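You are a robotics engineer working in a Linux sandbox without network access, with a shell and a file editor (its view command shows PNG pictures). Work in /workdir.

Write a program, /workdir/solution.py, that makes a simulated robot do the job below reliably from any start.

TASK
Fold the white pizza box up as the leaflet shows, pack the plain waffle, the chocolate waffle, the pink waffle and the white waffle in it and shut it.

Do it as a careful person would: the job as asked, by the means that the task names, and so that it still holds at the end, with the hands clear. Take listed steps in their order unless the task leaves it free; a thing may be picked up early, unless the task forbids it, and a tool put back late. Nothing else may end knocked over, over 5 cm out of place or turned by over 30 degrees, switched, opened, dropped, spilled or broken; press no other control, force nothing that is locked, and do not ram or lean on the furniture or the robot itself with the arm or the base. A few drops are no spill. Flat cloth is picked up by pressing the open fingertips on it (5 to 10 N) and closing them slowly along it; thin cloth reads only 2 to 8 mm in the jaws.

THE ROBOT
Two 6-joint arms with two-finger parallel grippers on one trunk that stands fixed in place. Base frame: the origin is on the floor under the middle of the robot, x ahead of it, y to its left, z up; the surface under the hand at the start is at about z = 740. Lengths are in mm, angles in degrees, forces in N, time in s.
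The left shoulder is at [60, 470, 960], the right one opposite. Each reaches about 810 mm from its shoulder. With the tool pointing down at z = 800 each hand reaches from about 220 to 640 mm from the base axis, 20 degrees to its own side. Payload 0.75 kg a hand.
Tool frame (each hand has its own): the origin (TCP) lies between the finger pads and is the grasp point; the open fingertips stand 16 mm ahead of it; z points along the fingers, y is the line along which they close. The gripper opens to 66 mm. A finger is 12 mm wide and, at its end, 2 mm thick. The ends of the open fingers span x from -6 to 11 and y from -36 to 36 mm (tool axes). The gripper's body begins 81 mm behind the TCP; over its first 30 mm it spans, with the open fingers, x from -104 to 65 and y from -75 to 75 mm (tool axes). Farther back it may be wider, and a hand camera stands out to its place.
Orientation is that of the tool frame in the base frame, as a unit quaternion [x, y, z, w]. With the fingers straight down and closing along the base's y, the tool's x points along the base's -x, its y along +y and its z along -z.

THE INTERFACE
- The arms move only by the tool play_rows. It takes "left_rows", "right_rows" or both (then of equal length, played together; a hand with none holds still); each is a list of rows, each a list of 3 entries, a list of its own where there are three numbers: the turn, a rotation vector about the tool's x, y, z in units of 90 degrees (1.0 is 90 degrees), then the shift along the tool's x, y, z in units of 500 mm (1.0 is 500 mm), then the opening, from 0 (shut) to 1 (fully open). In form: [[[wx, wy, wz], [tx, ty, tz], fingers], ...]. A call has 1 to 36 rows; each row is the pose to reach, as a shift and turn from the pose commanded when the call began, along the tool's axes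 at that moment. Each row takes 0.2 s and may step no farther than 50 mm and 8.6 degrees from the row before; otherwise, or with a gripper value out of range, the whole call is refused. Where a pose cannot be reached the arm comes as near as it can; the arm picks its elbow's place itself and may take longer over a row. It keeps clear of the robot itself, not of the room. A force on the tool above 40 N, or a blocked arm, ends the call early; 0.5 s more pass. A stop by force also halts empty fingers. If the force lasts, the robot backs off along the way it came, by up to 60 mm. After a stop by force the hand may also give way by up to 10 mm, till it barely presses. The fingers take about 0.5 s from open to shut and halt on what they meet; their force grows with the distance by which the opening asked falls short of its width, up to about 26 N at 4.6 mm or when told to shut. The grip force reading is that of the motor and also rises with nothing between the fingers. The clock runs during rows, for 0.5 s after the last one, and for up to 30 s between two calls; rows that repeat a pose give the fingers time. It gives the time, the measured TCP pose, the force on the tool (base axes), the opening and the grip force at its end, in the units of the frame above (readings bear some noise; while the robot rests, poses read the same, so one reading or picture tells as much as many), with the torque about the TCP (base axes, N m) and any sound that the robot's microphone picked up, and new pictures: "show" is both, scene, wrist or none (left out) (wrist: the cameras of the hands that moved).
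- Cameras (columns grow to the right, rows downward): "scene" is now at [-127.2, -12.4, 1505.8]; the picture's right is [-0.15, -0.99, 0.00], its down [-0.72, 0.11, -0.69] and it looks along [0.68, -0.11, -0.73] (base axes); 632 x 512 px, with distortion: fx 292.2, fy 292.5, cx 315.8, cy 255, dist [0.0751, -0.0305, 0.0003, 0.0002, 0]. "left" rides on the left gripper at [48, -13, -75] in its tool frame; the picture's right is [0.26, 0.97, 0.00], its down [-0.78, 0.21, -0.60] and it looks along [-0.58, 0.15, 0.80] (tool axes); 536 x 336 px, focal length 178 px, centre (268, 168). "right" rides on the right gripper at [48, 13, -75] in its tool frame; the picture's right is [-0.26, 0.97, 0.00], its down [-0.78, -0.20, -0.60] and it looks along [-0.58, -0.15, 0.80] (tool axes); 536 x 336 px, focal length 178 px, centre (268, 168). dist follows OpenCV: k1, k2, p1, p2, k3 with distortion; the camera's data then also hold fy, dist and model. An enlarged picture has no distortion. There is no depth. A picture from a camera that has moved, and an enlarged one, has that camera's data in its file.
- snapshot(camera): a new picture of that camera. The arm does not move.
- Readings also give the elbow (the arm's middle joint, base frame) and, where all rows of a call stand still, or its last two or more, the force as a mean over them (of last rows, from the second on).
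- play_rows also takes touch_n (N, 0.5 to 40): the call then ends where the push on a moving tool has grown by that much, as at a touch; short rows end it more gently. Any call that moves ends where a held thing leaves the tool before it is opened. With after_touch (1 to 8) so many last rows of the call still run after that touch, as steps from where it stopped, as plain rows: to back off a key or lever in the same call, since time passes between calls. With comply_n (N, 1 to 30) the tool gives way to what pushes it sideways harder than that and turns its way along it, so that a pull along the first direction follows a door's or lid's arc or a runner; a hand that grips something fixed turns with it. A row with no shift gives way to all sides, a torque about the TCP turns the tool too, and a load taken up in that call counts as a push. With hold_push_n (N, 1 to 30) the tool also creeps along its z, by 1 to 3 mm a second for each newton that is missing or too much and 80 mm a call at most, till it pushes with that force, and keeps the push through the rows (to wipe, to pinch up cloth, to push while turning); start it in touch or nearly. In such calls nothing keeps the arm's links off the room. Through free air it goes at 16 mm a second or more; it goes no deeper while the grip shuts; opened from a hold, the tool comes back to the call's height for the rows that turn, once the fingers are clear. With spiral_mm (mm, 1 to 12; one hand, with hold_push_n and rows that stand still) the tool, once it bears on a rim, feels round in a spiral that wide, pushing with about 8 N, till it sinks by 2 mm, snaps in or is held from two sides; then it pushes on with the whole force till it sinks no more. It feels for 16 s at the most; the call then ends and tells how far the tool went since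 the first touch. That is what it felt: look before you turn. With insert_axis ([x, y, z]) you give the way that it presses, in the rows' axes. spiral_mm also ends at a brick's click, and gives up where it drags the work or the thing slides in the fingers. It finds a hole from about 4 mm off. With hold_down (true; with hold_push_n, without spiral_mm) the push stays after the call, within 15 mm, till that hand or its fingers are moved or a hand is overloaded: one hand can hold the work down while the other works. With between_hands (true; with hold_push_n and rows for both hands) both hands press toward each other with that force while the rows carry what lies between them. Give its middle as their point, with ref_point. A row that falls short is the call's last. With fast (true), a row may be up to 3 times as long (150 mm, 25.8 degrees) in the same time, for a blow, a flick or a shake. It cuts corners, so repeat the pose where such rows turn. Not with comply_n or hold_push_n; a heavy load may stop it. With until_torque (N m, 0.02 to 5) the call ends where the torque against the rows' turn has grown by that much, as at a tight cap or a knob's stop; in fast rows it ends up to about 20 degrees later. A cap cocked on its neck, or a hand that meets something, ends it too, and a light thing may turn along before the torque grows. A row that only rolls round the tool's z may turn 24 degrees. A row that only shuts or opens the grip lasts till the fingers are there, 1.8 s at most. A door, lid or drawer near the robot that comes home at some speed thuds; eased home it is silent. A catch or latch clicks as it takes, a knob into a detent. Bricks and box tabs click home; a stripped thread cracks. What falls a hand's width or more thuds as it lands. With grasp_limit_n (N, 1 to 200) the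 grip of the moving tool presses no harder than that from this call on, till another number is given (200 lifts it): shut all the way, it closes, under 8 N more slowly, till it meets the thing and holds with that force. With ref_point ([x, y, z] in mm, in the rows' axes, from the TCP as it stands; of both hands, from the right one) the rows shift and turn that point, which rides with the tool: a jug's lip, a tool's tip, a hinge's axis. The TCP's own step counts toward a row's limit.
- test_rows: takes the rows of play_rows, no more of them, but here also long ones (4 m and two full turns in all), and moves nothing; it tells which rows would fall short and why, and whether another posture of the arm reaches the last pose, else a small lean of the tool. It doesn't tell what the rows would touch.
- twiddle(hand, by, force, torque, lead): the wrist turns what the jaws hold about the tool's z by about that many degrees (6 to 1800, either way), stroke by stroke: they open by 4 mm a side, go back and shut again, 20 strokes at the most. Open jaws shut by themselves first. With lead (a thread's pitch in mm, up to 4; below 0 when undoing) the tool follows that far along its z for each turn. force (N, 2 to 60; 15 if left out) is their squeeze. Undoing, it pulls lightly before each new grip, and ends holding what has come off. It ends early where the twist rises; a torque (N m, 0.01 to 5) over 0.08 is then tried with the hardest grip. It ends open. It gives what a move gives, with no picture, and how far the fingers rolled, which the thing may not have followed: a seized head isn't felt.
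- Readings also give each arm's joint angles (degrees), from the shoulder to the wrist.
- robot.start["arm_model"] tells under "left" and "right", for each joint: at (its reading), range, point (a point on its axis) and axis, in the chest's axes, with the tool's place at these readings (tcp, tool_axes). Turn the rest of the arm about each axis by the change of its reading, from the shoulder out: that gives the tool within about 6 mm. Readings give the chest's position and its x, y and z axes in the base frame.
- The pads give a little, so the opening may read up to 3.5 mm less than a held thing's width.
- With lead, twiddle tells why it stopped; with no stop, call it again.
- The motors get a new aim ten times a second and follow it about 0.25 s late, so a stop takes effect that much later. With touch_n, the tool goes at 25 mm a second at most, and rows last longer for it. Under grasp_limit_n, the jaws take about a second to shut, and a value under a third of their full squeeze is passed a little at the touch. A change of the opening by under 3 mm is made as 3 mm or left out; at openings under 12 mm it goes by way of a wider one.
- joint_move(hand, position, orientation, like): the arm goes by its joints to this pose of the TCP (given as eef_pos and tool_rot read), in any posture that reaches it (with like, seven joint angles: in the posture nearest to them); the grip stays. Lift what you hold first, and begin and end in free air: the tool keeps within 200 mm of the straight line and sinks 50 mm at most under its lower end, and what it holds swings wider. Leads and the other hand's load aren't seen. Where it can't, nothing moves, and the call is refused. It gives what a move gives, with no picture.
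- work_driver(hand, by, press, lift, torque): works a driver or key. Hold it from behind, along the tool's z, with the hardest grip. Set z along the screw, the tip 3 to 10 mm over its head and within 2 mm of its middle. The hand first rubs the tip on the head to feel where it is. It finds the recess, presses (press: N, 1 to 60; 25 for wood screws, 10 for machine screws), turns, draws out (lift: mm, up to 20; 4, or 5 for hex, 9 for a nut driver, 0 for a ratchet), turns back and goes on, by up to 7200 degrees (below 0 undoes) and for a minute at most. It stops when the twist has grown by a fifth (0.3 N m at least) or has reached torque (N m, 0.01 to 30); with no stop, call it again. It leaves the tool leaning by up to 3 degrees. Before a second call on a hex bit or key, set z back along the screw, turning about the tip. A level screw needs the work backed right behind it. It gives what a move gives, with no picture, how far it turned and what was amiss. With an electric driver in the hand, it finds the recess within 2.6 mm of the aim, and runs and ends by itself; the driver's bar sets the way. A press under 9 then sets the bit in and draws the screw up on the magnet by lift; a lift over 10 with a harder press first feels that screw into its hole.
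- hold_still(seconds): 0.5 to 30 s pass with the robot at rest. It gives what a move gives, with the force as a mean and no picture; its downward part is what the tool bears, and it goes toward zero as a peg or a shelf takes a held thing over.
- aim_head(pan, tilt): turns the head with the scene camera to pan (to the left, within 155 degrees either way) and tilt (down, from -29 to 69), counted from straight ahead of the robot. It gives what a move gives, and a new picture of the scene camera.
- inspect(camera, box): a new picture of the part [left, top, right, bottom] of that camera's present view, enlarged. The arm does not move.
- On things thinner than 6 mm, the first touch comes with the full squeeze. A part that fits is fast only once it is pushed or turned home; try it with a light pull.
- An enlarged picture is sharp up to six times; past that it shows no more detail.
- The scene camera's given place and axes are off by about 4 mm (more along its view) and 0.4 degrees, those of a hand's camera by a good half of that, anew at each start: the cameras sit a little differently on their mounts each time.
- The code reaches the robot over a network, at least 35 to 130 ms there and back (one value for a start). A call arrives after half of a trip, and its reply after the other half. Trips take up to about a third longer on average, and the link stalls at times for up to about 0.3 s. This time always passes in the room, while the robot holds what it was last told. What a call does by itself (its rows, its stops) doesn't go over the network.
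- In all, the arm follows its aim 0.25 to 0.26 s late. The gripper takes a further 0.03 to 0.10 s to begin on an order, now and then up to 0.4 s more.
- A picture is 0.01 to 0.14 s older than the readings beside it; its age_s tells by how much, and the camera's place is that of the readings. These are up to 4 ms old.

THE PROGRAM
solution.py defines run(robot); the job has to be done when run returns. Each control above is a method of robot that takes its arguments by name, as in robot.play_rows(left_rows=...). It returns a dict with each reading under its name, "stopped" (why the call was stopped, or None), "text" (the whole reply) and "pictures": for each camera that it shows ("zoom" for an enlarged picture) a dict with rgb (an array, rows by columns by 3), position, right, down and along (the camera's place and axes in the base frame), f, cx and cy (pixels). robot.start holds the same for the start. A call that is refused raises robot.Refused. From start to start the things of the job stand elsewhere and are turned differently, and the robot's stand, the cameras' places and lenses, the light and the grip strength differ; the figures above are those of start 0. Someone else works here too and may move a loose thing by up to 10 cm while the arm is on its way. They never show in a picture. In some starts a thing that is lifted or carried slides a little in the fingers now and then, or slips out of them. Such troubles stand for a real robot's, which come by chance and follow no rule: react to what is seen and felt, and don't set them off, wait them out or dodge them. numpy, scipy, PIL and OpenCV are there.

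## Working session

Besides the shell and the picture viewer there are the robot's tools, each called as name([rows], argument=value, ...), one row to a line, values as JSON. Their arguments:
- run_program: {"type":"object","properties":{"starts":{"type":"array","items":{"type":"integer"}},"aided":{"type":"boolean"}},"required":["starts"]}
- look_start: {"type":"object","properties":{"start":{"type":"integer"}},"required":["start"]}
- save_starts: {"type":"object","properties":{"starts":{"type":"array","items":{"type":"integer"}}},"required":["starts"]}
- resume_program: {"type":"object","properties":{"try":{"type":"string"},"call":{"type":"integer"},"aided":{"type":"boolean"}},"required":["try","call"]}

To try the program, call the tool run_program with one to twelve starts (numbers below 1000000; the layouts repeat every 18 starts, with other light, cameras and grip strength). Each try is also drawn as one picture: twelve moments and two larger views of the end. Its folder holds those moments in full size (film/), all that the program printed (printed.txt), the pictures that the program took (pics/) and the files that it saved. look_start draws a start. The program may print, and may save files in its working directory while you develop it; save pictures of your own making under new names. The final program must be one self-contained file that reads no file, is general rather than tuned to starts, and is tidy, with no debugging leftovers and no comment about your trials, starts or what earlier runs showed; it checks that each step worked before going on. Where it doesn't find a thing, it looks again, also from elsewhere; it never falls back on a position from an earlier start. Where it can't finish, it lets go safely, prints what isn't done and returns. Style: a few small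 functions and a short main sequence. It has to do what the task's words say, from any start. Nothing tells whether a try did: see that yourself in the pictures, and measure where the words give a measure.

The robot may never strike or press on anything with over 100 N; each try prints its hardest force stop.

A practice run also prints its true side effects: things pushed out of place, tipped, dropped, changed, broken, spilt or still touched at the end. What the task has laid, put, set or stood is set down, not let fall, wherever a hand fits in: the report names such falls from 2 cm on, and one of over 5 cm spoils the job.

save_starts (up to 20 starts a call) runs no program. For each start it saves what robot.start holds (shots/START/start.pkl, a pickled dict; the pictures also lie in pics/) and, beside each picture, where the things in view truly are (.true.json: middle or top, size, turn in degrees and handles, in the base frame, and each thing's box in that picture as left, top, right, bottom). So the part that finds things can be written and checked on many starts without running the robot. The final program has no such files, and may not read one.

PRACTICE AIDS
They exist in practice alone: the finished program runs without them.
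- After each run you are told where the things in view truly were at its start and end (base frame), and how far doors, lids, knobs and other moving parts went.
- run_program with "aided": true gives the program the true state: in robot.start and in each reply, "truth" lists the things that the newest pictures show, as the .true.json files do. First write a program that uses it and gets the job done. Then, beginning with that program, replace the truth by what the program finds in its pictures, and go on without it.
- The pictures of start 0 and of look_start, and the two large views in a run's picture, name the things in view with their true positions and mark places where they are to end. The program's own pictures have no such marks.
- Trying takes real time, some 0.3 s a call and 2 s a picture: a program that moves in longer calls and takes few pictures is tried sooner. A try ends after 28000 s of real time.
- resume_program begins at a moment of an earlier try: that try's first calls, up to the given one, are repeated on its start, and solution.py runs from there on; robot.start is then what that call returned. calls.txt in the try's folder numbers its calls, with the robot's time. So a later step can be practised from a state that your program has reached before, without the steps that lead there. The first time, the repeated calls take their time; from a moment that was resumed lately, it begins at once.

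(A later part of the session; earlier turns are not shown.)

```bash
cd /workdir && cat src/09*.py src/10*.py
```

```text
# ---------------------------------------------------------------- folding a panel

# A panel's length; where along its crease it may be pinched, and where pushed; the angles that it is carried through
# and the fingertip's distance from the crease at each; how stiff it is; how long it is held; the least it must keep.
Fold = namedtuple("Fold", "length grips places angles radii strength dwell enough")
FOLDS = {
    "side": Fold(50.5, (0, 30, -30, 55, -55), (45, -45), (5, 9, 48, 90, 150), (53, 45.5, 44.5, 43, 38), 1, 10, 77),
    "ear": Fold(None, (), (0,), (-70, -38, 90, 155), (49, 49, 45, 44), 0.4, 0.5, 75),
    "liner": Fold(48, (0,), (), (), (), None, None, None),
    "wing": Fold(42, (0, 15, -15), (0, 20, -20), (5, 9, 48, 90, 170), (44.5, 37, 36, 35, 32), 1, 2, 86),
    "flap": Fold(41, (0, 15, -15), (0, 20, -20), (5, 9, 48, 90, 122), (43.5, 36, 35, 34, 31), 1, 2, 56),
}
FLOOR_SPOTS = [(0, 30, 0), (0, -30, 0), (0, 62, 0), (0, -62, 0), (40, 50, 0), (-40, 50, 0), (40, -50, 0), (-40, -50, 0)]
LID_SPOTS = [(0, 200, 0), (0, 170, 0), (30, 200, 0), (-30, 200, 0)]
# the hand's tilt, with its outer finger just clear of the table; its grip; its push inward, which keeps that finger on the edge
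PINCHES = [(-2.4, 15, 5), (-2.4, 17, 8), (-2.7, 13, 6)]


def fold_of(name):
    return FOLDS[name.split()[-1]]


def pinching(box, name, along, lean, finger, tilt, inset, width, clear=0):
    """The pose of a hand whose inner fingertip stands just inside a panel's crease."""
    crease, out, _ = box.crease(name, along)
    R = turn(np.cross(out, UP), tilt) @ turn(out, lean) @ attitude(-UP, finger * out)
    return crease - inset * out + (CARD / 2 + clear + droop(R)) * UP - R @ fingertip(-finger, width), R


def plan_pinch(rig, box, name, tried=0):
    """The cost, the arm and its stance for a pinch; after misses other places along the crease are preferred."""
    fold, card, wide = fold_of(name), box.rims(), min(fold_of(name).length + 17, OPEN)

    def cost(arm, along, lean, finger):
        poses = [(*pinching(box, name, along, lean, finger, tilt, 5, wide), wide) for tilt in (-3, 15, 30, 38, 46)]
        rank = (fold.grips.index(along) - tried // 2) % len(fold.grips)
        return abs(lean - (0, 10, -10, 0)[tried // 3]) + 3 * rank + awkwardness(arm, poses, card, room=25)
    return cheapest((cost(*choice), *choice) for choice in product(rig.arms, fold.grips, range(-30, 31, 5), (-1, 1)))


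def pinch_up(rig, box, name, tried):
    """One fingertip pins the card just inside a flat panel's crease, the other meets the panel's edge and takes it up."""
    arm, *stance = feasible(plan_pinch(rig, box, name, tried))
    level, squeeze, shove = PINCHES[tried % 3]
    if box.folds[name] > 5 and tried % 4 < 3:
        level = -1
    length, inward = fold_of(name).length, -shove * box.crease(name)[1]
    wide = min(length + 17, OPEN)
    inset = wide - length - 5.5
    hand = lambda tilt, width, clear=0: pinching(box, name, *stance, tilt, inset, width, clear)
    come_down(rig, arm, *hand(level, wide), wide)
    press(rig, arm, 24)
    down = arm.aim[3]
    rig.move(arm, (*hand(level, length + inset - 3), length + inset - 3, down + inward))
    rig.grip(arm, 0, squeeze)
    if arm.width < length - 2:
        raise Trouble("the finger has missed the edge")
    push = lambda tilt: down * np.interp(tilt, (25, 46), (1, 0.6)) + inward * np.interp(tilt, (8, 20), (1, 0))
    with suppress(Slip):
        rig.move(arm, *[(*hand(tilt, arm.width - tilt / 10), 0, push(tilt))
                        for tilt in np.r_[level + 2, level + 5, np.linspace(7, 46, 9)]], pace=45)
    p, R = arm.pose()
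    rig.move(arm, (p, R, arm.width + 1, FREE), (p + 4 * UP,), (p + 10 * UP, R, wide), hand(0, wide, 14), pace=12, grasp_limit_n=200)
    rise(rig, arm)


def lift(rig, box, name, least=15):
    """Breaks a flat panel's crease, so that a finger gets under it."""
    def act(tried):
        to_station(rig, box, name)
        pinch_up(rig, box.on_lid(), name, tried)
    achieve(rig, box, f"get the {name} off the table", lambda: box.folds[name] > least, act,
            [{name: angle} for angle in range(0, 44, 4)], 10)


def plan_sweep(rig, box, name):
    """The cost of sweeping a panel round, the arm for it with its steps, and the other hand's pose."""
    fold, box = fold_of(name), box.on_lid()
    spots = box.point(LID_SPOTS, "lid") if PANELS[name][0] == "lid" else box.point(FLOOR_SPOTS)
    first = max(fold.angles[0], box.folds[name] - 34) if "ear" in name else fold.angles[0]
    course = np.r_[first, np.linspace(first + 4, fold.angles[-1], int((fold.angles[-1] - first) / 8) + 1)]
    reach = np.interp(course, fold.angles, fold.radii)
    climb = np.interp(course, (-5, 60), (-7, 8)) * ("ear" in name)    # rubbing upward keeps an ear's corner off the floor

    def option(arm, along):
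        crease, out, up = box.crease(name, along)
        spokes = [c * out + s * up for c, s in zip(*polar(course))]
        fronts = [c * up - s * out for c, s in zip(*polar(course))]
        points = [crease + r * spoke - 3.5 * front + z * UP for r, spoke, front, z in zip(reach, spokes, fronts, climb)]
        level = lambda v: unit(v * (1, 1, 0) + 1e-3 * out)
        behind = [[10 * level(-front), level(spoke) * np.interp(angle, (30, 90), (25, 0)) * ("ear" in name)]
                  for angle, spoke, front in zip(course, spokes, fronts)]
        cost, poses = approach(arm, box, points, behind)
        if cost > 200:
            return (cost,)
        more, pinning = pin(rig.other(arm), box, spots, bulk_along(arm, poses))
        pushes = [front * fold.strength * (1.3 * max(angle, 0) + 29) / r for front, angle, r in zip(fronts, course, reach)]
        return cost + more + 3 * fold.places.index(along), arm, [(*pose, 0, push) for pose, push in zip(poses, pushes)], pinning
    return cheapest(option(*choice) for choice in product(rig.arms, fold.places))


def sweep(rig, box, name):
    """One hand pins the box, the other comes from behind a panel and carries it well past its place."""
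    arm, path, pinning = feasible(plan_sweep(rig, box, name))
    other = rig.other(arm)
    come_down(rig, other, *pinning, 0)
    press(rig, other, 20)
    come_down(rig, arm, *path[0][:2], 0)
    rig.move(arm, path[1][:2], (), pace=4)
    carry(rig, {arm: path[1:]})
    rig.call("hold_still", seconds=fold_of(name).dwell)
    rig.move(arm, *[(p, R, 0, FREE) for p, R, *_ in path[-2:len(path) // 3:-2]], pace=12)
    rise(rig, arm)
    rise(rig, other)


def outcomes(name):
    """How a panel may stand after a sweep, which also bends back the ears that hang on it."""
    ears = riders(name)[1:]
    return [{name: angle} | dict.fromkeys(ears, -bent) for angle in range(-48 * ("ear" in name), 120, 4)
            for bent in range(0, 1 + 48 * bool(ears and angle > 50), 12)]


def fold_in(rig, box, name):
    def act(tried):
        if tried and "ear" not in name:
            with suppress(Trouble):
                lift(rig, box, name, min(15 + 3 * tried, 21))
        to_station(rig, box, name)
        sweep(rig, box, name)
    achieve(rig, box, f"fold the {name}", lambda: box.folds[name] > fold_of(name).enough, act, outcomes(name))


# ---------------------------------------------------------------- the front wall

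# steps; y and z of the inner fingertip; the hand's lean and opening; its push, and the slope of the liner that takes it
ROLL = course_of([(0, -189, 5, 34, 0, 0, 20), (2, -177, 7, 35, 0, 0, 20), (5, -165, 26, 40, 0, 0.7, 40),
                  (8, -148, 45, 38, 0, 1.2, 65), (11, -127, 61, 36, 0, 1.7, 90), (14, -105, 70, 35, 0, 2.2, 115),
                  (17, -84, 73, 34, 0, 2.7, 135), (21, -80, 73, 36, 66, 3, 135), (24, -78, 73, 50, 60, 3, 135),
                  (27, -70, 72, 48, 42, 3.5, 140), (30, -59, 68, 42, 35, 4, 155), (33, -52, 58, 24, 35, 4.5, 180),
                  (36, -50, 48, 14, 33, 5, 180), (39, -52, 38, 6, 31, 6, 180), (42, -55, 28, 2, 28, 7, 170),
                  (45, -59, 20, 0, 24, 7, 165), (48, -62, 13, 0, 20, 4, 160), (54, -72, 12, 0, 8.5, 0, 160)])
LOOSE = [{"front": front, "ledge": ledge, "liner": liner} for front in range(0, 70, 4) for ledge, liner in
         [(0, 0), (0, 10)] + [(10, liner) for liner in range(10, 76, 8)] + [(30, 60), (30, 68), (50, 56), (50, 64)]]


def plan_ridge(arm, box, along, other):
    """The cost and the pose of pressing on the front wall, with the fingers' end level and as far as may be across it."""
    card, ridge = box.rims(), box.point((along, -76, 56.5))
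    poses = [tip_at(ridge, leaning(*each)) for each in product(range(0, 360, 6), range(14, 51, 6), (-90, 90))]
    return cheapest((awkwardness(arm, [(p, R)], card, other, 36) + 40 * abs(R[:, 0] @ box.way(X)) + 20 * abs(R[2, 1]), (p, R))
                    for p, R in poses)


def plan_roll(rig, box):
    """The cost of rolling the front wall, the arm for it with its steps, and the other hand's pose on the ridge."""
    def steps(along, aside, finger):
        for y, z, lean, width, push, slope in ROLL:
            R = turn(box.way(Y), aside) @ turn(box.way(X), lean) @ attitude(-UP, finger * box.way(Y))
            tip = box.point((along, y, max(z, CARD + droop(R))))
            yield tip - R @ fingertip(finger, width), R, width, push * box.way(vec(0, *polar(slope)[::-1]))

    def option(along):
        cost, arm, *stance = cheapest((abs(aside) + awkwardness(arm, list(steps(along, aside, finger))[::3]), arm, aside, finger)
                                      for arm, aside, finger in product(rig.arms, range(-30, 31, 10), (-1, 1)))
        if cost > 200:
            return (cost,)
        path = list(steps(along, *stance))
        more, pressing = plan_ridge(rig.other(arm), box.folded(**LOCKED), -85 * np.sign(along), bulk_along(arm, path[-1:]))
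        return cost + more, arm, path, pressing
    return cheapest(map(option, (-22, 22)))


def roll_over(rig, box, arm, path):
    """One finger carries the liner up and over, the other stands the front wall up from outside; they end pinching both."""
    other = rig.other(arm)
    pinning, = feasible(pin(other, box, box.point([(0, 20, 0), (0, 40, 0), (0, 60, 0)]), bulk_along(arm, path)))
    come_down(rig, other, *pinning, 0)
    press(rig, other, 20)
    pinned = other.aim
    come_down(rig, arm, *path[0][:3])
    carry(rig, {arm: path[:-6]}, 8)
    try:
        rig.move(arm, *path[-6:], (None, None, 0), (), pace=12, grasp_limit_n=200)
    except Slip:
        rig.play({arm: arm.steps(path[-1], (None, None, 0), (), pace=6), other: other.steps(pinned)})
    for _ in range(3):
        if arm.width > 12:    # the tabs drag on the floor
            rig.move(arm, (arm.aim[0] + 3 * UP, None, arm.width + 3), (None, None, 0), (), ())
    if not 5 < arm.width < 12:
        raise Trouble("the front wall has not rolled over")
    rise(rig, other)


def click_tabs(rig, box, arm, p, R):
    """The other hand presses on the ridge of the pinched wall, and the pinch is eased until the tabs find their slots."""
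    other, inward = rig.other(arm), box.way(Y)
    rig.jump(other, other.above(*other.aim[:2], 30, 80), other.aim[1])
    come_down(rig, other, p + 10 * UP, R, 0, 40)
    for offset in (0.5, -2, 3, -1):
        ridge = p + inward * (offset + (arm.tip() - box.point((0, -76, 0))) @ inward)
        rig.move(other, (ridge + 10 * UP,), (ridge + 6 * UP,), (), pace=3)
        ridge += inward * (other.lag() @ inward)
        rig.move(other, (ridge + 6 * UP,), (ridge + 2 * UP,), pace=2)
        for force in (7, 14, 19, 24):
            rig.move(other, (ridge - force / 10 * UP, None, None, -force * UP), (), pace=2)
            for width in (11, 0) if force > 10 else ():
                if not rig.clicks:
                    rig.grip(arm, width)
            if rig.clicks or other.lag()[2] > 8:
                break
        rig.move(other, (ridge, None, None, FREE), (ridge + 10 * UP,), pace=3)
        if rig.clicks:
            break
    rise(rig, other)


def lock_front(rig, box):
    def ready():
        """Sides that lean out would hold the ears up in the liner's way."""
        return min(box.folds["left side"], box.folds["right side"]) > 82 and plan_roll(rig, box)[0] < 100

    def act(tried):
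        if box.folds["front"] < 8:
            box.folds["liner"] *= not tried    # after a miss it is safer to take it for flat
            lift(rig, box, "liner")
        to_station(rig, box, "liner")
        with suppress(Trouble):
            achieve(rig, box, "square the sides", ready, lambda _: tow(rig, box, station(rig, box, "liner")), tries=2)
        arm, path, pressing = feasible(plan_roll(rig, box))
        rig.clicks = 0
        roll_over(rig, box, arm, path)
        if not rig.clicks:
            click_tabs(rig, box, arm, *pressing)
        rig.move(arm, (None, None, 30) if rig.clicks else (arm.aim[0] - 10 * box.way(Y), None, OPEN), (), (), (), ())
        rise(rig, arm)
    achieve(rig, box, "lock the front wall", lambda: rig.clicks > 0 and box.folds["front"] > 80, act, [LOCKED] + LOOSE, 6)


# ---------------------------------------------------------------- raising and shutting the lid

# steps; back wall, lid; the fingertip's distance from the lid's crease
RAISE = course_of([(0, 14, 8, 118), (2, 25, 14, 118), (6, 42, 24, 118), (9, 60, 24, 90), (13, 88, 20, 70)])
LOWER = course_of([(0, 14, 0, 118), (3, 32, 0, 118), (6, 44, 24, 118), (9, 58, 26, 85), (12, 72, 28, 60), (15, 89, 35, 62),
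                   (20, 90, 65, 62)])
# steps; lid, flap; the lean of the hand; its opening
TUCK = course_of([(0, 64, 45, 35, 38), (3, 66, 76, 35, 38), (9, 69, 108, 35, 38), (12, 73, 114, 35, 37), (18, 79, 110, 35, 36),
                  (21, 80, 70, 22, 44), (24, 85, 42, 14, 49), (27, 92, 22, 10, 52)])
AJAR = [{"back": back, "lid": lid} for back in range(0, 91, 6) for lid in range(0, 96, 8) if lid < back + 16]
SHUT = {"back": 88, "lid": 92, "flap": 88}


def hands_at(rig, box):
    """The arm on the side of the front wall, and the arm behind the lid."""
    return rig.arms if box.way(Y)[1] < 0 else rig.arms[::-1]


def from_behind(arm, box, course):
    """The poses in which shut fingertips push the back wall and the lid through a course."""
    def poses(aside, roll):
        for back, lid, reach in course:
            c, s = polar(max(back + lid, 60))
            point = Box(box.pose, back=back, lid=lid).point((0, 277.2, -1.5), "lid") - (147.9 - reach) * box.way(vec(0, c, s))
            yield tip_at(point, turn(box.way(Y), aside) @ leaning(box.pose[2] - 90, 46, roll))
    return list(poses(*easiest(product(range(-30, 31, 10), (-90, 90)),
                               lambda *c: abs(c[0]) / 2 + awkwardness(arm, list(poses(*c))[::2]))))


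def swing_up(rig, box):
    """One hand tips the tray by its front wall, so that the other gets under the lid and swings it up."""
    holder, arm = hands_at(rig, box)
    grip = lambda aside, finger: (box.point((0, -76, 40)), turn(box.way(Y), aside) @ attitude(-UP, finger * box.way(Y)))
    p, R = grip(*easiest(product(range(-30, 31, 10), (-1, 1)), lambda *c: abs(c[0]) + awkwardness(holder, [grip(*c)])))
    path = from_behind(arm, box, RAISE)
    come_down(rig, holder, p, R, 40)
    rig.grip(holder, 0)
    if not 5 < holder.width < 12:
        raise Trouble("the front wall is not between the fingers")
    come_down(rig, arm, path[0][0] + 80 * box.way(Y), path[0][1], 0)
    edge, tilt = box.point((0, -80.5, 0)), turn(box.way(X), 17)
    rig.move(holder, (edge + tilt @ (p - edge) + 2 * UP, tilt @ R), (), pace=3)
    rig.move(arm, path[0], (), pace=12)
    rig.move(holder, (p, R, None, -4 * UP), (), pace=3)
    rig.move(arm, *path, pace=14)
    rig.move(arm, *path[:5:-1], (path[3][0] + 80 * box.way(Y),), pace=20)
    rise(rig, arm)
    rig.move(holder, (None, None, None, FREE))
    rig.grip(holder, 30)
    rise(rig, holder)


def raise_lid(rig, box):
    achieve(rig, box, "raise the back wall", lambda: box.folds["back"] > 22, lambda _: swing_up(rig, box), AJAR)


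def tuck_lid(rig, box):
    """One hand lowers the lid and then backs the box, while the other tucks the flap in behind the front wall."""
    front, rear = hands_at(rig, box)

    def tucking(aside, finger):
        for lid, flap, lean, width in TUCK:
            stage = Box(box.pose, back=88, lid=lid, flap=flap)
            R = turn(box.way(Y), aside) @ turn(box.way(X), lean) @ attitude(-UP, -finger * box.way(Y))
            push = stage.way(UP, "flap") * 0.13 * max(flap - 60, 0) * (lean == 35)
            yield stage.point((0, 302.2, -0.5), "flap") - R @ fingertip(finger, width), R, width, push
    stance = easiest(product(range(-30, 31, 10), (-1, 1)), lambda *c: abs(c[0]) + awkwardness(front, list(tucking(*c))[::3]))
    tuck = list(tucking(*stance))
    lower = from_behind(rear, box, LOWER[int(np.clip((box.folds["back"] - 18) / 6, 0, 2)):])
    come_down(rig, front, *tip_at(box.point((0, -76.5, 54.5)), tuck[0][1]), 0)
    press(rig, front, 5)
    come_down(rig, rear, lower[0][0] + 50 * box.way(Y), lower[0][1], 0, 80)
    rig.move(rear, lower[0], pace=14)
    carry(rig, {rear: [(*pose, 0, FREE) for pose in lower]}, 4)
    rig.move(front, (None, None, None, FREE), (front.aim[0] + box.way(vec(0, -40, 25)),),
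             (tuck[0][0] + box.way(vec(0, -30, 15)), None, tuck[0][2]), tuck[0], pace=15)
    carry(rig, {front: tuck[:4]})
    stop, R = tip_at(box.point((0, 83, 38)), lower[-1][1])
    rig.move(rear, (tip_at(box.point((0, 45, 95)), R)[0], None, None, FREE), (stop + box.way(vec(0, 20, 35)),),
             (stop + 14 * box.way(Y),), (stop,), (), pace=10)
    carry(rig, {front: tuck[3:], rear: [(stop, R, 0, -box.way(Y) * (push @ box.way(Y))) for *_, push in tuck[3:]]})
    rig.move(rear, (stop + 25 * box.way(Y), None, None, FREE))
    rise(rig, rear)
    rise(rig, front)


def shut(rig, box):
    def act(_):
        tuck_lid(rig, box)
        box.folds |= SHUT
    achieve(rig, box, "shut the lid", lambda: box.folds["back"] > 80 and box.folds["back"] + box.folds["lid"] > 177,
            act, [guess | {"flap": box.folds["flap"]} for guess in AJAR] + [SHUT])
```

```bash
cd /workdir && cat src/11*.py src/12*.py; cat build.sh; cat dev/wrap.py; cat ed.py; cat tr.sh
```

```text
# ---------------------------------------------------------------- finding and packing the waffles

WAFFLE = vec(76, 52, 21)
BOARD = TABLE + 10
KINDS = ("plain", "chocolate", "pink", "white")
BERTHS = [(44, 38), (-44, 38), (44, -26), (-44, -26)]


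def grid_pattern(yaw, cell):
    """A waffle's top from above: its ribs count for it and its pockets against it."""
    span = np.arange(-46, 46 + cell / 2, cell)
    u, v, _ = np.moveaxis(np.stack(np.broadcast_arrays(span[:, None], span, 0), -1) @ turn(UP, yaw), -1, 0)
    top = (np.abs(u) < 37) & (np.abs(v) < 25)
    pattern = -np.clip(3 * np.minimum(np.cos(2 * np.pi * u / 14.3), np.cos(2 * np.pi * v / 15.8)) + 0.8, -1, 1)
    return ((pattern - pattern[top].mean()) * top).astype(np.float32)


def kind_of(colour):
    red, green, blue = colour
    if red < 0.4:
        return "chocolate"
    return "plain" if blue < 0.6 * green else "pink" if green < 0.8 * red else "white"


def waffles_in(view, middle, reach, z, cell=2.0, yaws=np.arange(0, 180, 4)):
    """The waffles whose tops lie at height z within reach of a point: (match, pose, colour), the best first."""
    xs, ys = (np.arange(c - r - 46, c + r + 46 + cell / 2, cell) for c, r in zip(middle, reach))
    rgb = view.from_above(xs, ys, z).astype(np.float32)
    light = np.log(rgb.sum(2) + 20)
    light -= cv2.GaussianBlur(light, (0, 0), 7 / cell)
    light /= np.sqrt(cv2.GaussianBlur(light ** 2, (0, 0), 7 / cell) + 0.08 ** 2)
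    patterns = [grid_pattern(yaw, cell) for yaw in yaws]
    scores = np.array([cv2.matchTemplate(light, each / np.abs(each).sum(), cv2.TM_CCORR) for each in patterns])
    best, half, found = scores.max(0), len(patterns[0]) // 2, []
    while len(found) < len(KINDS) and best.max() > 0.25:
        row, column = np.unravel_index(best.argmax(), best.shape)
        k = scores[:, row, column].argmax()
        ribs = rgb[row:row + 2 * half + 1, column:column + 2 * half + 1][patterns[k] > 0.3]
        found.append((best.max(), vec(xs[row + half], ys[column + half], yaws[k]), np.median(ribs, 0)))
        cv2.circle(best, (int(column), int(row)), int(45 / cell), 0, -1)
    return found


def find_waffles(rig):
    """The poses of the waffles, in the order of the task."""
    park(rig)
    for viewpoint in [None] + VIEWPOINTS[::-1]:
        if viewpoint:
            rig.face(*viewpoint)
        view = rig.zoom([(x, y, BOARD) for x in (220, 820) for y in (-430, 30)], 0)
        found = [each for each in waffles_in(view, (520, -200), (300, 230), BOARD + 17) if each[0] > 0.55]
        if len(found) == len(KINDS):
            break
    return [pose for _, pose, _ in sorted(found, key=lambda each: KINDS.index(kind_of(each[2] / rig.white)))]


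def sight_waffle(rig, arm, pose, tops, least):
    """The waffle's pose and the height of its top as the hand's camera sees them, or None if it is not there."""
    view, yaws = rig.glance(arm), pose[2] + np.arange(-8, 9)
    seen = [(*found[:2], top) for top in tops for found in waffles_in(view, pose[:2], (10, 10), top - 2.5, 1.0, yaws)[:1]]
    match, pose, top = max(seen, key=lambda each: each[0], default=(0, None, None))
    return (pose, top) if match > least else None


def over_waffle(pose, top, hand):
    """The pose in which a hand, turned so against the waffle, has its fingertips halfway down the waffle's sides."""
    R = turn(UP, pose[2]) @ hand
    return vec(*pose[:2], top - 11) - R @ fingertip(), R


def plan_packing(arm, box, pose, berth):
    """The cost of packing a waffle, how the hand is to be turned against it, and the pose and the top that it is to get."""
    card, goal = box.rims(), box.point((*berth, CARD + WAFFLE[2] + 1.5))

    def cost(hand, flip):
        pick, put = over_waffle(pose, BOARD + WAFFLE[2], hand), over_waffle(vec(*goal[:2], box.pose[2] + flip), goal[2], hand)
        outward = max(0, -put[1][:, 2] @ box.way(Y) * np.sign(berth[1]))
        return (awkwardness(arm, [pick, (pick[0] + 35 * UP, pick[1])]) + awkwardness(arm, [put], card) + 200 * abs(hand[1, 2])
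                + 50 * abs(hand[0, 2]) + 300 * outward + 10 * (pick[1][1, 0] > 0))
    hands = [turn(X, tilt) @ turn(Y, lean) @ attitude(-UP, finger * Y)
             for tilt, lean, finger in product(range(-16, 17, 4), range(-20, 21, 10), (-1, 1))]
    least, hand, flip = cheapest((cost(*choice), *choice) for choice in product(hands, (0, 180)))
    return least, hand, vec(*goal[:2], box.pose[2] + flip), goal[2]


def draw_nearer(rig, pose, depth):
    """Draws a waffle that lies too far off toward the arm, with the fingertips resting lightly on it."""
    arm, top = rig.right, vec(*pose[:2], BOARD + WAFFLE[2])
    inward = unit((arm.shoulder - top) * (1, 1, 0))
    R = leaning(bearing(-inward), 42)
    p, _ = tip_at(top + 14 * inward + (droop(R) - depth) * UP, R)
    come_down(rig, arm, p, R, 0)
    rig.move(arm, (p + 10 * inward,), pace=3)
    rig.move(arm, (p + 110 * inward,), pace=8)
    rise(rig, arm)


def pack_one(rig, pose, hand, goal, top):
    """Carries a waffle to a berth in the box, with a grip too light to dent it."""
    arm = rig.right
    p, R = over_waffle(pose, BOARD + WAFFLE[2], hand)
    rig.jump(arm, arm.above(p, R, 90, 0), R)
    rig.move(arm, (None, None, OPEN), (p + 35 * UP,), (), (), pace=10)
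    seen = sight_waffle(rig, arm, pose, (BOARD + WAFFLE[2], TABLE + WAFFLE[2]), 0.7)
    if seen is None:
        raise Trouble("the waffle is not where it was seen")
    p, R = over_waffle(*seen, hand)
    rig.move(arm, (p + 22 * UP, R), (p + 3 * UP,), pace=6)
    rig.move(arm, (p,), (), pace=2)
    rig.grip(arm, 0, 3)
    rig.call("hold_still", seconds=1)
    if not 36 < arm.width < 58:
        raise Trouble("the waffle is not between the fingers")
    put, level = over_waffle(goal, top, hand)
    rig.move(arm, (p + 6 * UP,), (arm.above(p, R, put[2] + 62 - p[2], 0),), (put + 62 * UP, level), (), pace=15)
    seen = sight_waffle(rig, arm, goal, [top + 62], 0.45)
    if seen is not None:
        put[:2] -= (seen[0] - goal)[:2]
    rig.move(arm, (put + 62 * UP,), (put + 4 * UP,), pace=8)
    rig.move(arm, (put,), (), pace=2)
    rig.grip(arm, 58)
    rig.move(arm, (put + 15 * UP,), pace=5)
    rise(rig, arm)


def pack(rig, box):
    waffles, depths = [], cycle((3, 4.5, 6))

    def where(pose):
        return (box.frame()[0].T @ vec(*(pose - box.pose)[:2], 0))[:2]

    def outside():
        return [pose for pose in waffles if (np.abs(where(pose)) > (85, 60)).any()]

    def packed():
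        waffles[:] = find_waffles(rig)
        return len(waffles) == len(KINDS) and not outside()

    def next_one(_):
        berth = max(BERTHS, key=lambda berth: min([60] + [np.linalg.norm(where(pose) - berth) + 10 for pose in waffles]))
        for pose in outside():
            cost, *plan = plan_packing(rig.right, box, pose, berth)
            if cost < 200:
                return pack_one(rig, pose, *plan)
        for pose in sorted(outside(), key=lambda pose: pose[0])[:1]:
            draw_nearer(rig, pose, next(depths))
    achieve(rig, box, "pack all the waffles", packed, next_one, tries=14)


# ---------------------------------------------------------------- the job

def fold_tray(rig, box):
    """The sides, the four ears and the front wall."""
    hands = sorted(("left", "right"), key=lambda hand: plan_pinch(rig, box, f"{hand} side")[0]
                   + plan_sweep(rig, box, f"{hand} side")[0])
    for hand in hands:
        lift(rig, box, f"{hand} side")
        fold_in(rig, box, f"{hand} side")
    for hand, end in product(hands[::-1], ("front", "back")):
        fold_in(rig, box, f"{hand} {end} ear")
    lock_front(rig, box)


def fold_lid(rig, box):
    """The back wall with the lid, then the wings and the flap, whose creases are broken while the lid still lies flat."""
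    far, near = ("right wing", "left wing") if lid_is_left(box) else ("left wing", "right wing")
    for name in near, far, "flap":
        lift(rig, box, name)
    raise_lid(rig, box)
    for name in near, far, "flap":
        fold_in(rig, box, name)


def turn_to_waffles(rig, box):
    """Stands the box beside the waffles with its lid away from them."""
    if not lid_is_left(box):
        for goal in vec(*box.pose, 0), vec(345, 110, 270, 0), vec(345, 70, 0, 0):
            bring(rig, box, goal)
    bring(rig, box, vec(PACKING[0], max(PACKING[1], rig.clear + 95), 0, 0))


def run(robot):
    rig, undone = Rig(robot), ["folding the tray", "folding the lid", "packing the waffles", "shutting the box"]
    try:
        box = set_up(rig)
        rig.clear = max([pose[1] + 68 for pose in find_waffles(rig) if pose[0] < 570], default=-np.inf)
        fold_tray(rig, box)
        undone.pop(0)
        fold_lid(rig, box)
        undone.pop(0)
        turn_to_waffles(rig, box)
        pack(rig, box)
        undone.pop(0)
        shut(rig, box)
    except Trouble as trouble:
        let_go(rig)
        print(f"Stopped: {trouble}. Not done: {', '.join(undone)}.")
#!/bin/bash
# ./build.sh final | ./build.sh [goal text to stop at [extra dev file]] ; resume_program at any STAGE call finds its saved state by itself
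cd /workdir
if [ "$1" = final ]; then cat src/*.py > solution.py; else
(cat src/*.py; echo; echo "STOP_AT = '$1'"; cat dev/wrap.py; [ -n "$2" ] && cat dev/$2.py) > solution.py; fi
python3 -m py_compile solution.py; date


# ======== DEBUG WRAPPER
import pickle, sys, traceback, time
np.set_printoptions(precision=1, suppress=True, linewidth=220)
TR = open('trace.txt', 'w'); D = dict(calls=0, t=0, depth=0, stage=0, reply={}, skip=None, known={}); NUM = []
def say(*a, out=False):
    print(*a, file=TR, flush=True)
    if out: print(*a)
NAMES = {'front wall': 'front', 'wall top': 'ledge', 'inner wall': 'liner', 'back wall': 'back', 'right lid wing': 'right wing', 'left lid wing': 'left wing', 'lid flap': 'flap'}
def short(k): return ''.join(w[0] for w in k.split()) if ' ' in k else k
def folded(folds, least=1.5): return ' '.join(f"{short(k)}={v:.0f}" for k, v in folds.items() if abs(v) > least)
def true_state(r):
    T = {t['name'].replace('white pizza box', '').strip(): t for t in r.get('truth', []) if 'pizza' in t['name']}
    return T.get(''), {NAMES.get(k, k): t['now'] for k, t in T.items() if 'now' in t}
_call = Rig.call
def _logged(self, control, **a):
    f = sys._getframe(1); who = []
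    while f and len(who) < 2:
        if f.f_code.co_name not in ('play', 'move', 'jump', 'grip', 'zoom', 'glance', '<lambda>', 'w', 'face', '_logged'): who.append(f.f_code.co_name)
        f = f.f_back
    try: r = _call(self, control, **a)
    except Trouble as e:
        say('   REFUSED', control, who, e); raise
    D['calls'] += 1; D['reply'] = r; D['t'] = r.get('t', D['t']); D['who'] = who
    NUM.append((D['calls'], control, who, {m.name: (m.q, m.error.copy(), m.aim, m.told) for m in self.arms}, {k: v for k, v in r.items() if k not in ('pictures', 'text', 'truth')}))
    b, now = true_state(r) if r.get('pictures') else (None, {})
    changed = ' '.join(f'{short(k)}={v:.0f}' for k, v in now.items() if abs(D['known'].get(k, 0) - v) > 1.5); D['known'].update(now)
    moved = [m for m in self.arms if m.name + '_rows' in a or a.get('hand') == m.name]
    say(f"      #{D['calls']} {D['t']:.0f}s {control[:5]} {'<'.join(who)}", *[f"{m.name[0].upper()} tip{m.tip()} F{m.force.round()} w{m.width}" for m in moved], 'TRUE ' + changed if changed else '')
    if r.get('stopped'): say(f"   STOP #{D['calls']} {who}", r['stopped'][:110])
    for line in r.get('text', '').split('\n'):
        if 'heard' in line or 'out of reach' in line: say(f"   TEXT #{D['calls']} {who}", line[:200])
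    return r
Rig.call = _logged
_feasible = feasible
def feasible(o):
    say('    cost', sys._getframe(1).f_code.co_name, sys._getframe(2).f_code.co_name, round(min(o[0], 999)), [c.name if isinstance(c, Arm) else c if np.isscalar(c) else '.' for c in o[1:]])
    return _feasible(o)
_sighting = sighting
def sighting(rig, box, guesses, shift, yaw):
    seen, share = _sighting(rig, box, guesses, shift, yaw); b, now = true_state(D['reply'])
    off = folded({k: seen.folds[k] - v for k, v in now.items() if k in seen.folds}, 4)
    if b: off = f"{vec(*(seen.pose[:2] - b['centre'][:2]), wrap(seen.pose[2] - b['yaw']))} {off}"
    say(f"  LOOK #{D['calls']} {'wide ' if shift > 50 else ''}{share:.2f} {seen.pose} {folded(seen.folds)} | off {off}")
    return seen, share
_let_go = let_go
def let_go(rig):
    e = sys.exc_info()[1]
    if e: say('  TROUBLE', type(e).__name__, str(e)[:120], '@', '>'.join(f.name for f in traceback.extract_tb(e.__traceback__)[1:] if f.name not in ('<lambda>', 'w'))[:90])
    _let_go(rig)
def mark(r): return (round(float(r.get('t', D['t'])), 2), [round(float(v), 2) for v in r['pictures']['zoom']['position']] if 'zoom' in r.get('pictures', {}) else None)
def save(rig, box):
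    pickle.dump(dict(pose=box.pose, folds=box.folds, rig={k: getattr(rig, k) for k in ('head_error', 'white', 'clicks', 'ceiling')}, mark=mark(D['reply']),
                     scene={k: v for k, v in rig.scene.__dict__.items() if k not in ('rgb', 'light', 'paleness')},
                     arms=[(a.error, a.told, a.aim, a.mount, a.q, a.width) for a in rig.arms], calls=D['calls'], waffles=D.get('waffles')), open(f"st{D['calls']}.pkl", 'wb'))
_achieve = achieve
def achieve(rig, box, goal, done, act, guesses=(), tries=4):
    n = [0]
    def w(tried):
        n[0] += 1; save(rig, box)
        say(f"STAGE {D['depth']}_{tried} call {D['calls']} t={D['t']:.0f} {goal}")
        if STOP_AT and STOP_AT in goal: raise SystemExit
        act(tried)
    D['depth'] += 1
    try: _achieve(rig, box, goal, done, w, guesses, tries)
    finally:
        D['depth'] -= 1
        if n[0] > 1: D.setdefault('retries', []).append(f"{' '.join(goal.replace('the ', '').split()[:4])} x{n[0]}")
_find = find_waffles
def find_waffles(rig):
    if D['skip']: D['skip'] = None; return D['waffles']
    found = _find(rig); D.setdefault('waffles', found); say('  WAFFLES', found); return found
_sight = sight_waffle
def sight_waffle(rig, arm, pose, tops, least):
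    seen = _sight(rig, arm, pose, tops, least); say('    sight', seen and (seen[0] - pose, seen[1])); return seen
_set_up, _run = set_up, run
def set_up(rig):
    S = D['skip']
    if not S: return _set_up(rig)
    rig.__dict__.update(S['rig']); rig.scene.__dict__.update(S['scene']); D['calls'] = S['calls']; D['waffles'] = S['waffles']
    for a, s in zip(rig.arms, S['arms']): a.error, a.told, a.aim, a.mount, a.q, a.width = s
    return Box(S['pose'], **S['folds'] | {k: 90 for k in PANELS if 'ear' in k and rig.clicks})
def run(robot):
    stand = robot
    if 'scene' not in robot.start['pictures']:
        import glob
        D['reply'] = robot.start
        m = mark(robot.start); q0 = Arm.__new__(Arm); J = np.r_[robot.start['left_joint angles'], robot.start['right_joint angles']][[0, 1, 3, 4, 5, 6, 7, 8, 10, 11, 12, 13]]
        far = lambda S: 0.1 * min(abs(S['mark'][0] - m[0]), 1) + (10 * np.abs(np.subtract(S['mark'][1], m[1])).max() if m[1] and S['mark'][1] else 0) + np.abs(np.r_[S['arms'][0][4], S['arms'][1][4]] - J).max()
        D['skip'] = min((S for S in (pickle.load(open(f, 'rb')) for f in sorted(glob.glob('/workdir/runs/*/st[0-9]*.pkl'))[::-1] if '_' not in f.split('/')[-1]) if 'mark' in S), key=far)
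        print('resumed', m, D['skip']['mark'], D['skip']['calls'], round(far(D['skip']), 1))
        assert far(D['skip']) < 1.5
        class Stand:
            start = pickle.load(open('/workdir/shots/16/start.pkl', 'rb'))
            def __getattr__(self, k): return getattr(robot, k)
        stand = Stand()
    try: _run(stand)
    except SystemExit: pass
    finally:
        pickle.dump(NUM, open('num.pkl', 'wb')); say(f"END t={D['t']:.0f} calls={D['calls']} retries={D.get('retries')}", out=True)
def sub(f, a, b):
    f = '/workdir/src/' + next(x for x in sorted(__import__('os').listdir('/workdir/src')) if x.startswith(f)) if f[0].isdigit() else f
    s = open(f).read(); assert s.count(a) == 1, (f, s.count(a), a); open(f, 'w').write(s.replace(a, b))
def fn(f, name, text):
    """replace a top-level function"""
    import re
    f = '/workdir/src/' + next(x for x in sorted(__import__('os').listdir('/workdir/src')) if x.startswith(f))
    s = open(f).read(); a = s.index(f'\ndef {name}(') + 1
    m = re.search(r'\n\n\n(?=\S)', s[a:]); b = a + m.start() + 1 if m else len(s)
    open(f, 'w').write(s[:a] + text.strip('\n') + '\n' + s[b:])
#!/bin/bash
grep -v "^      #" /workdir/runs/$1/trace.txt | cut -c1-${2:-190}
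```

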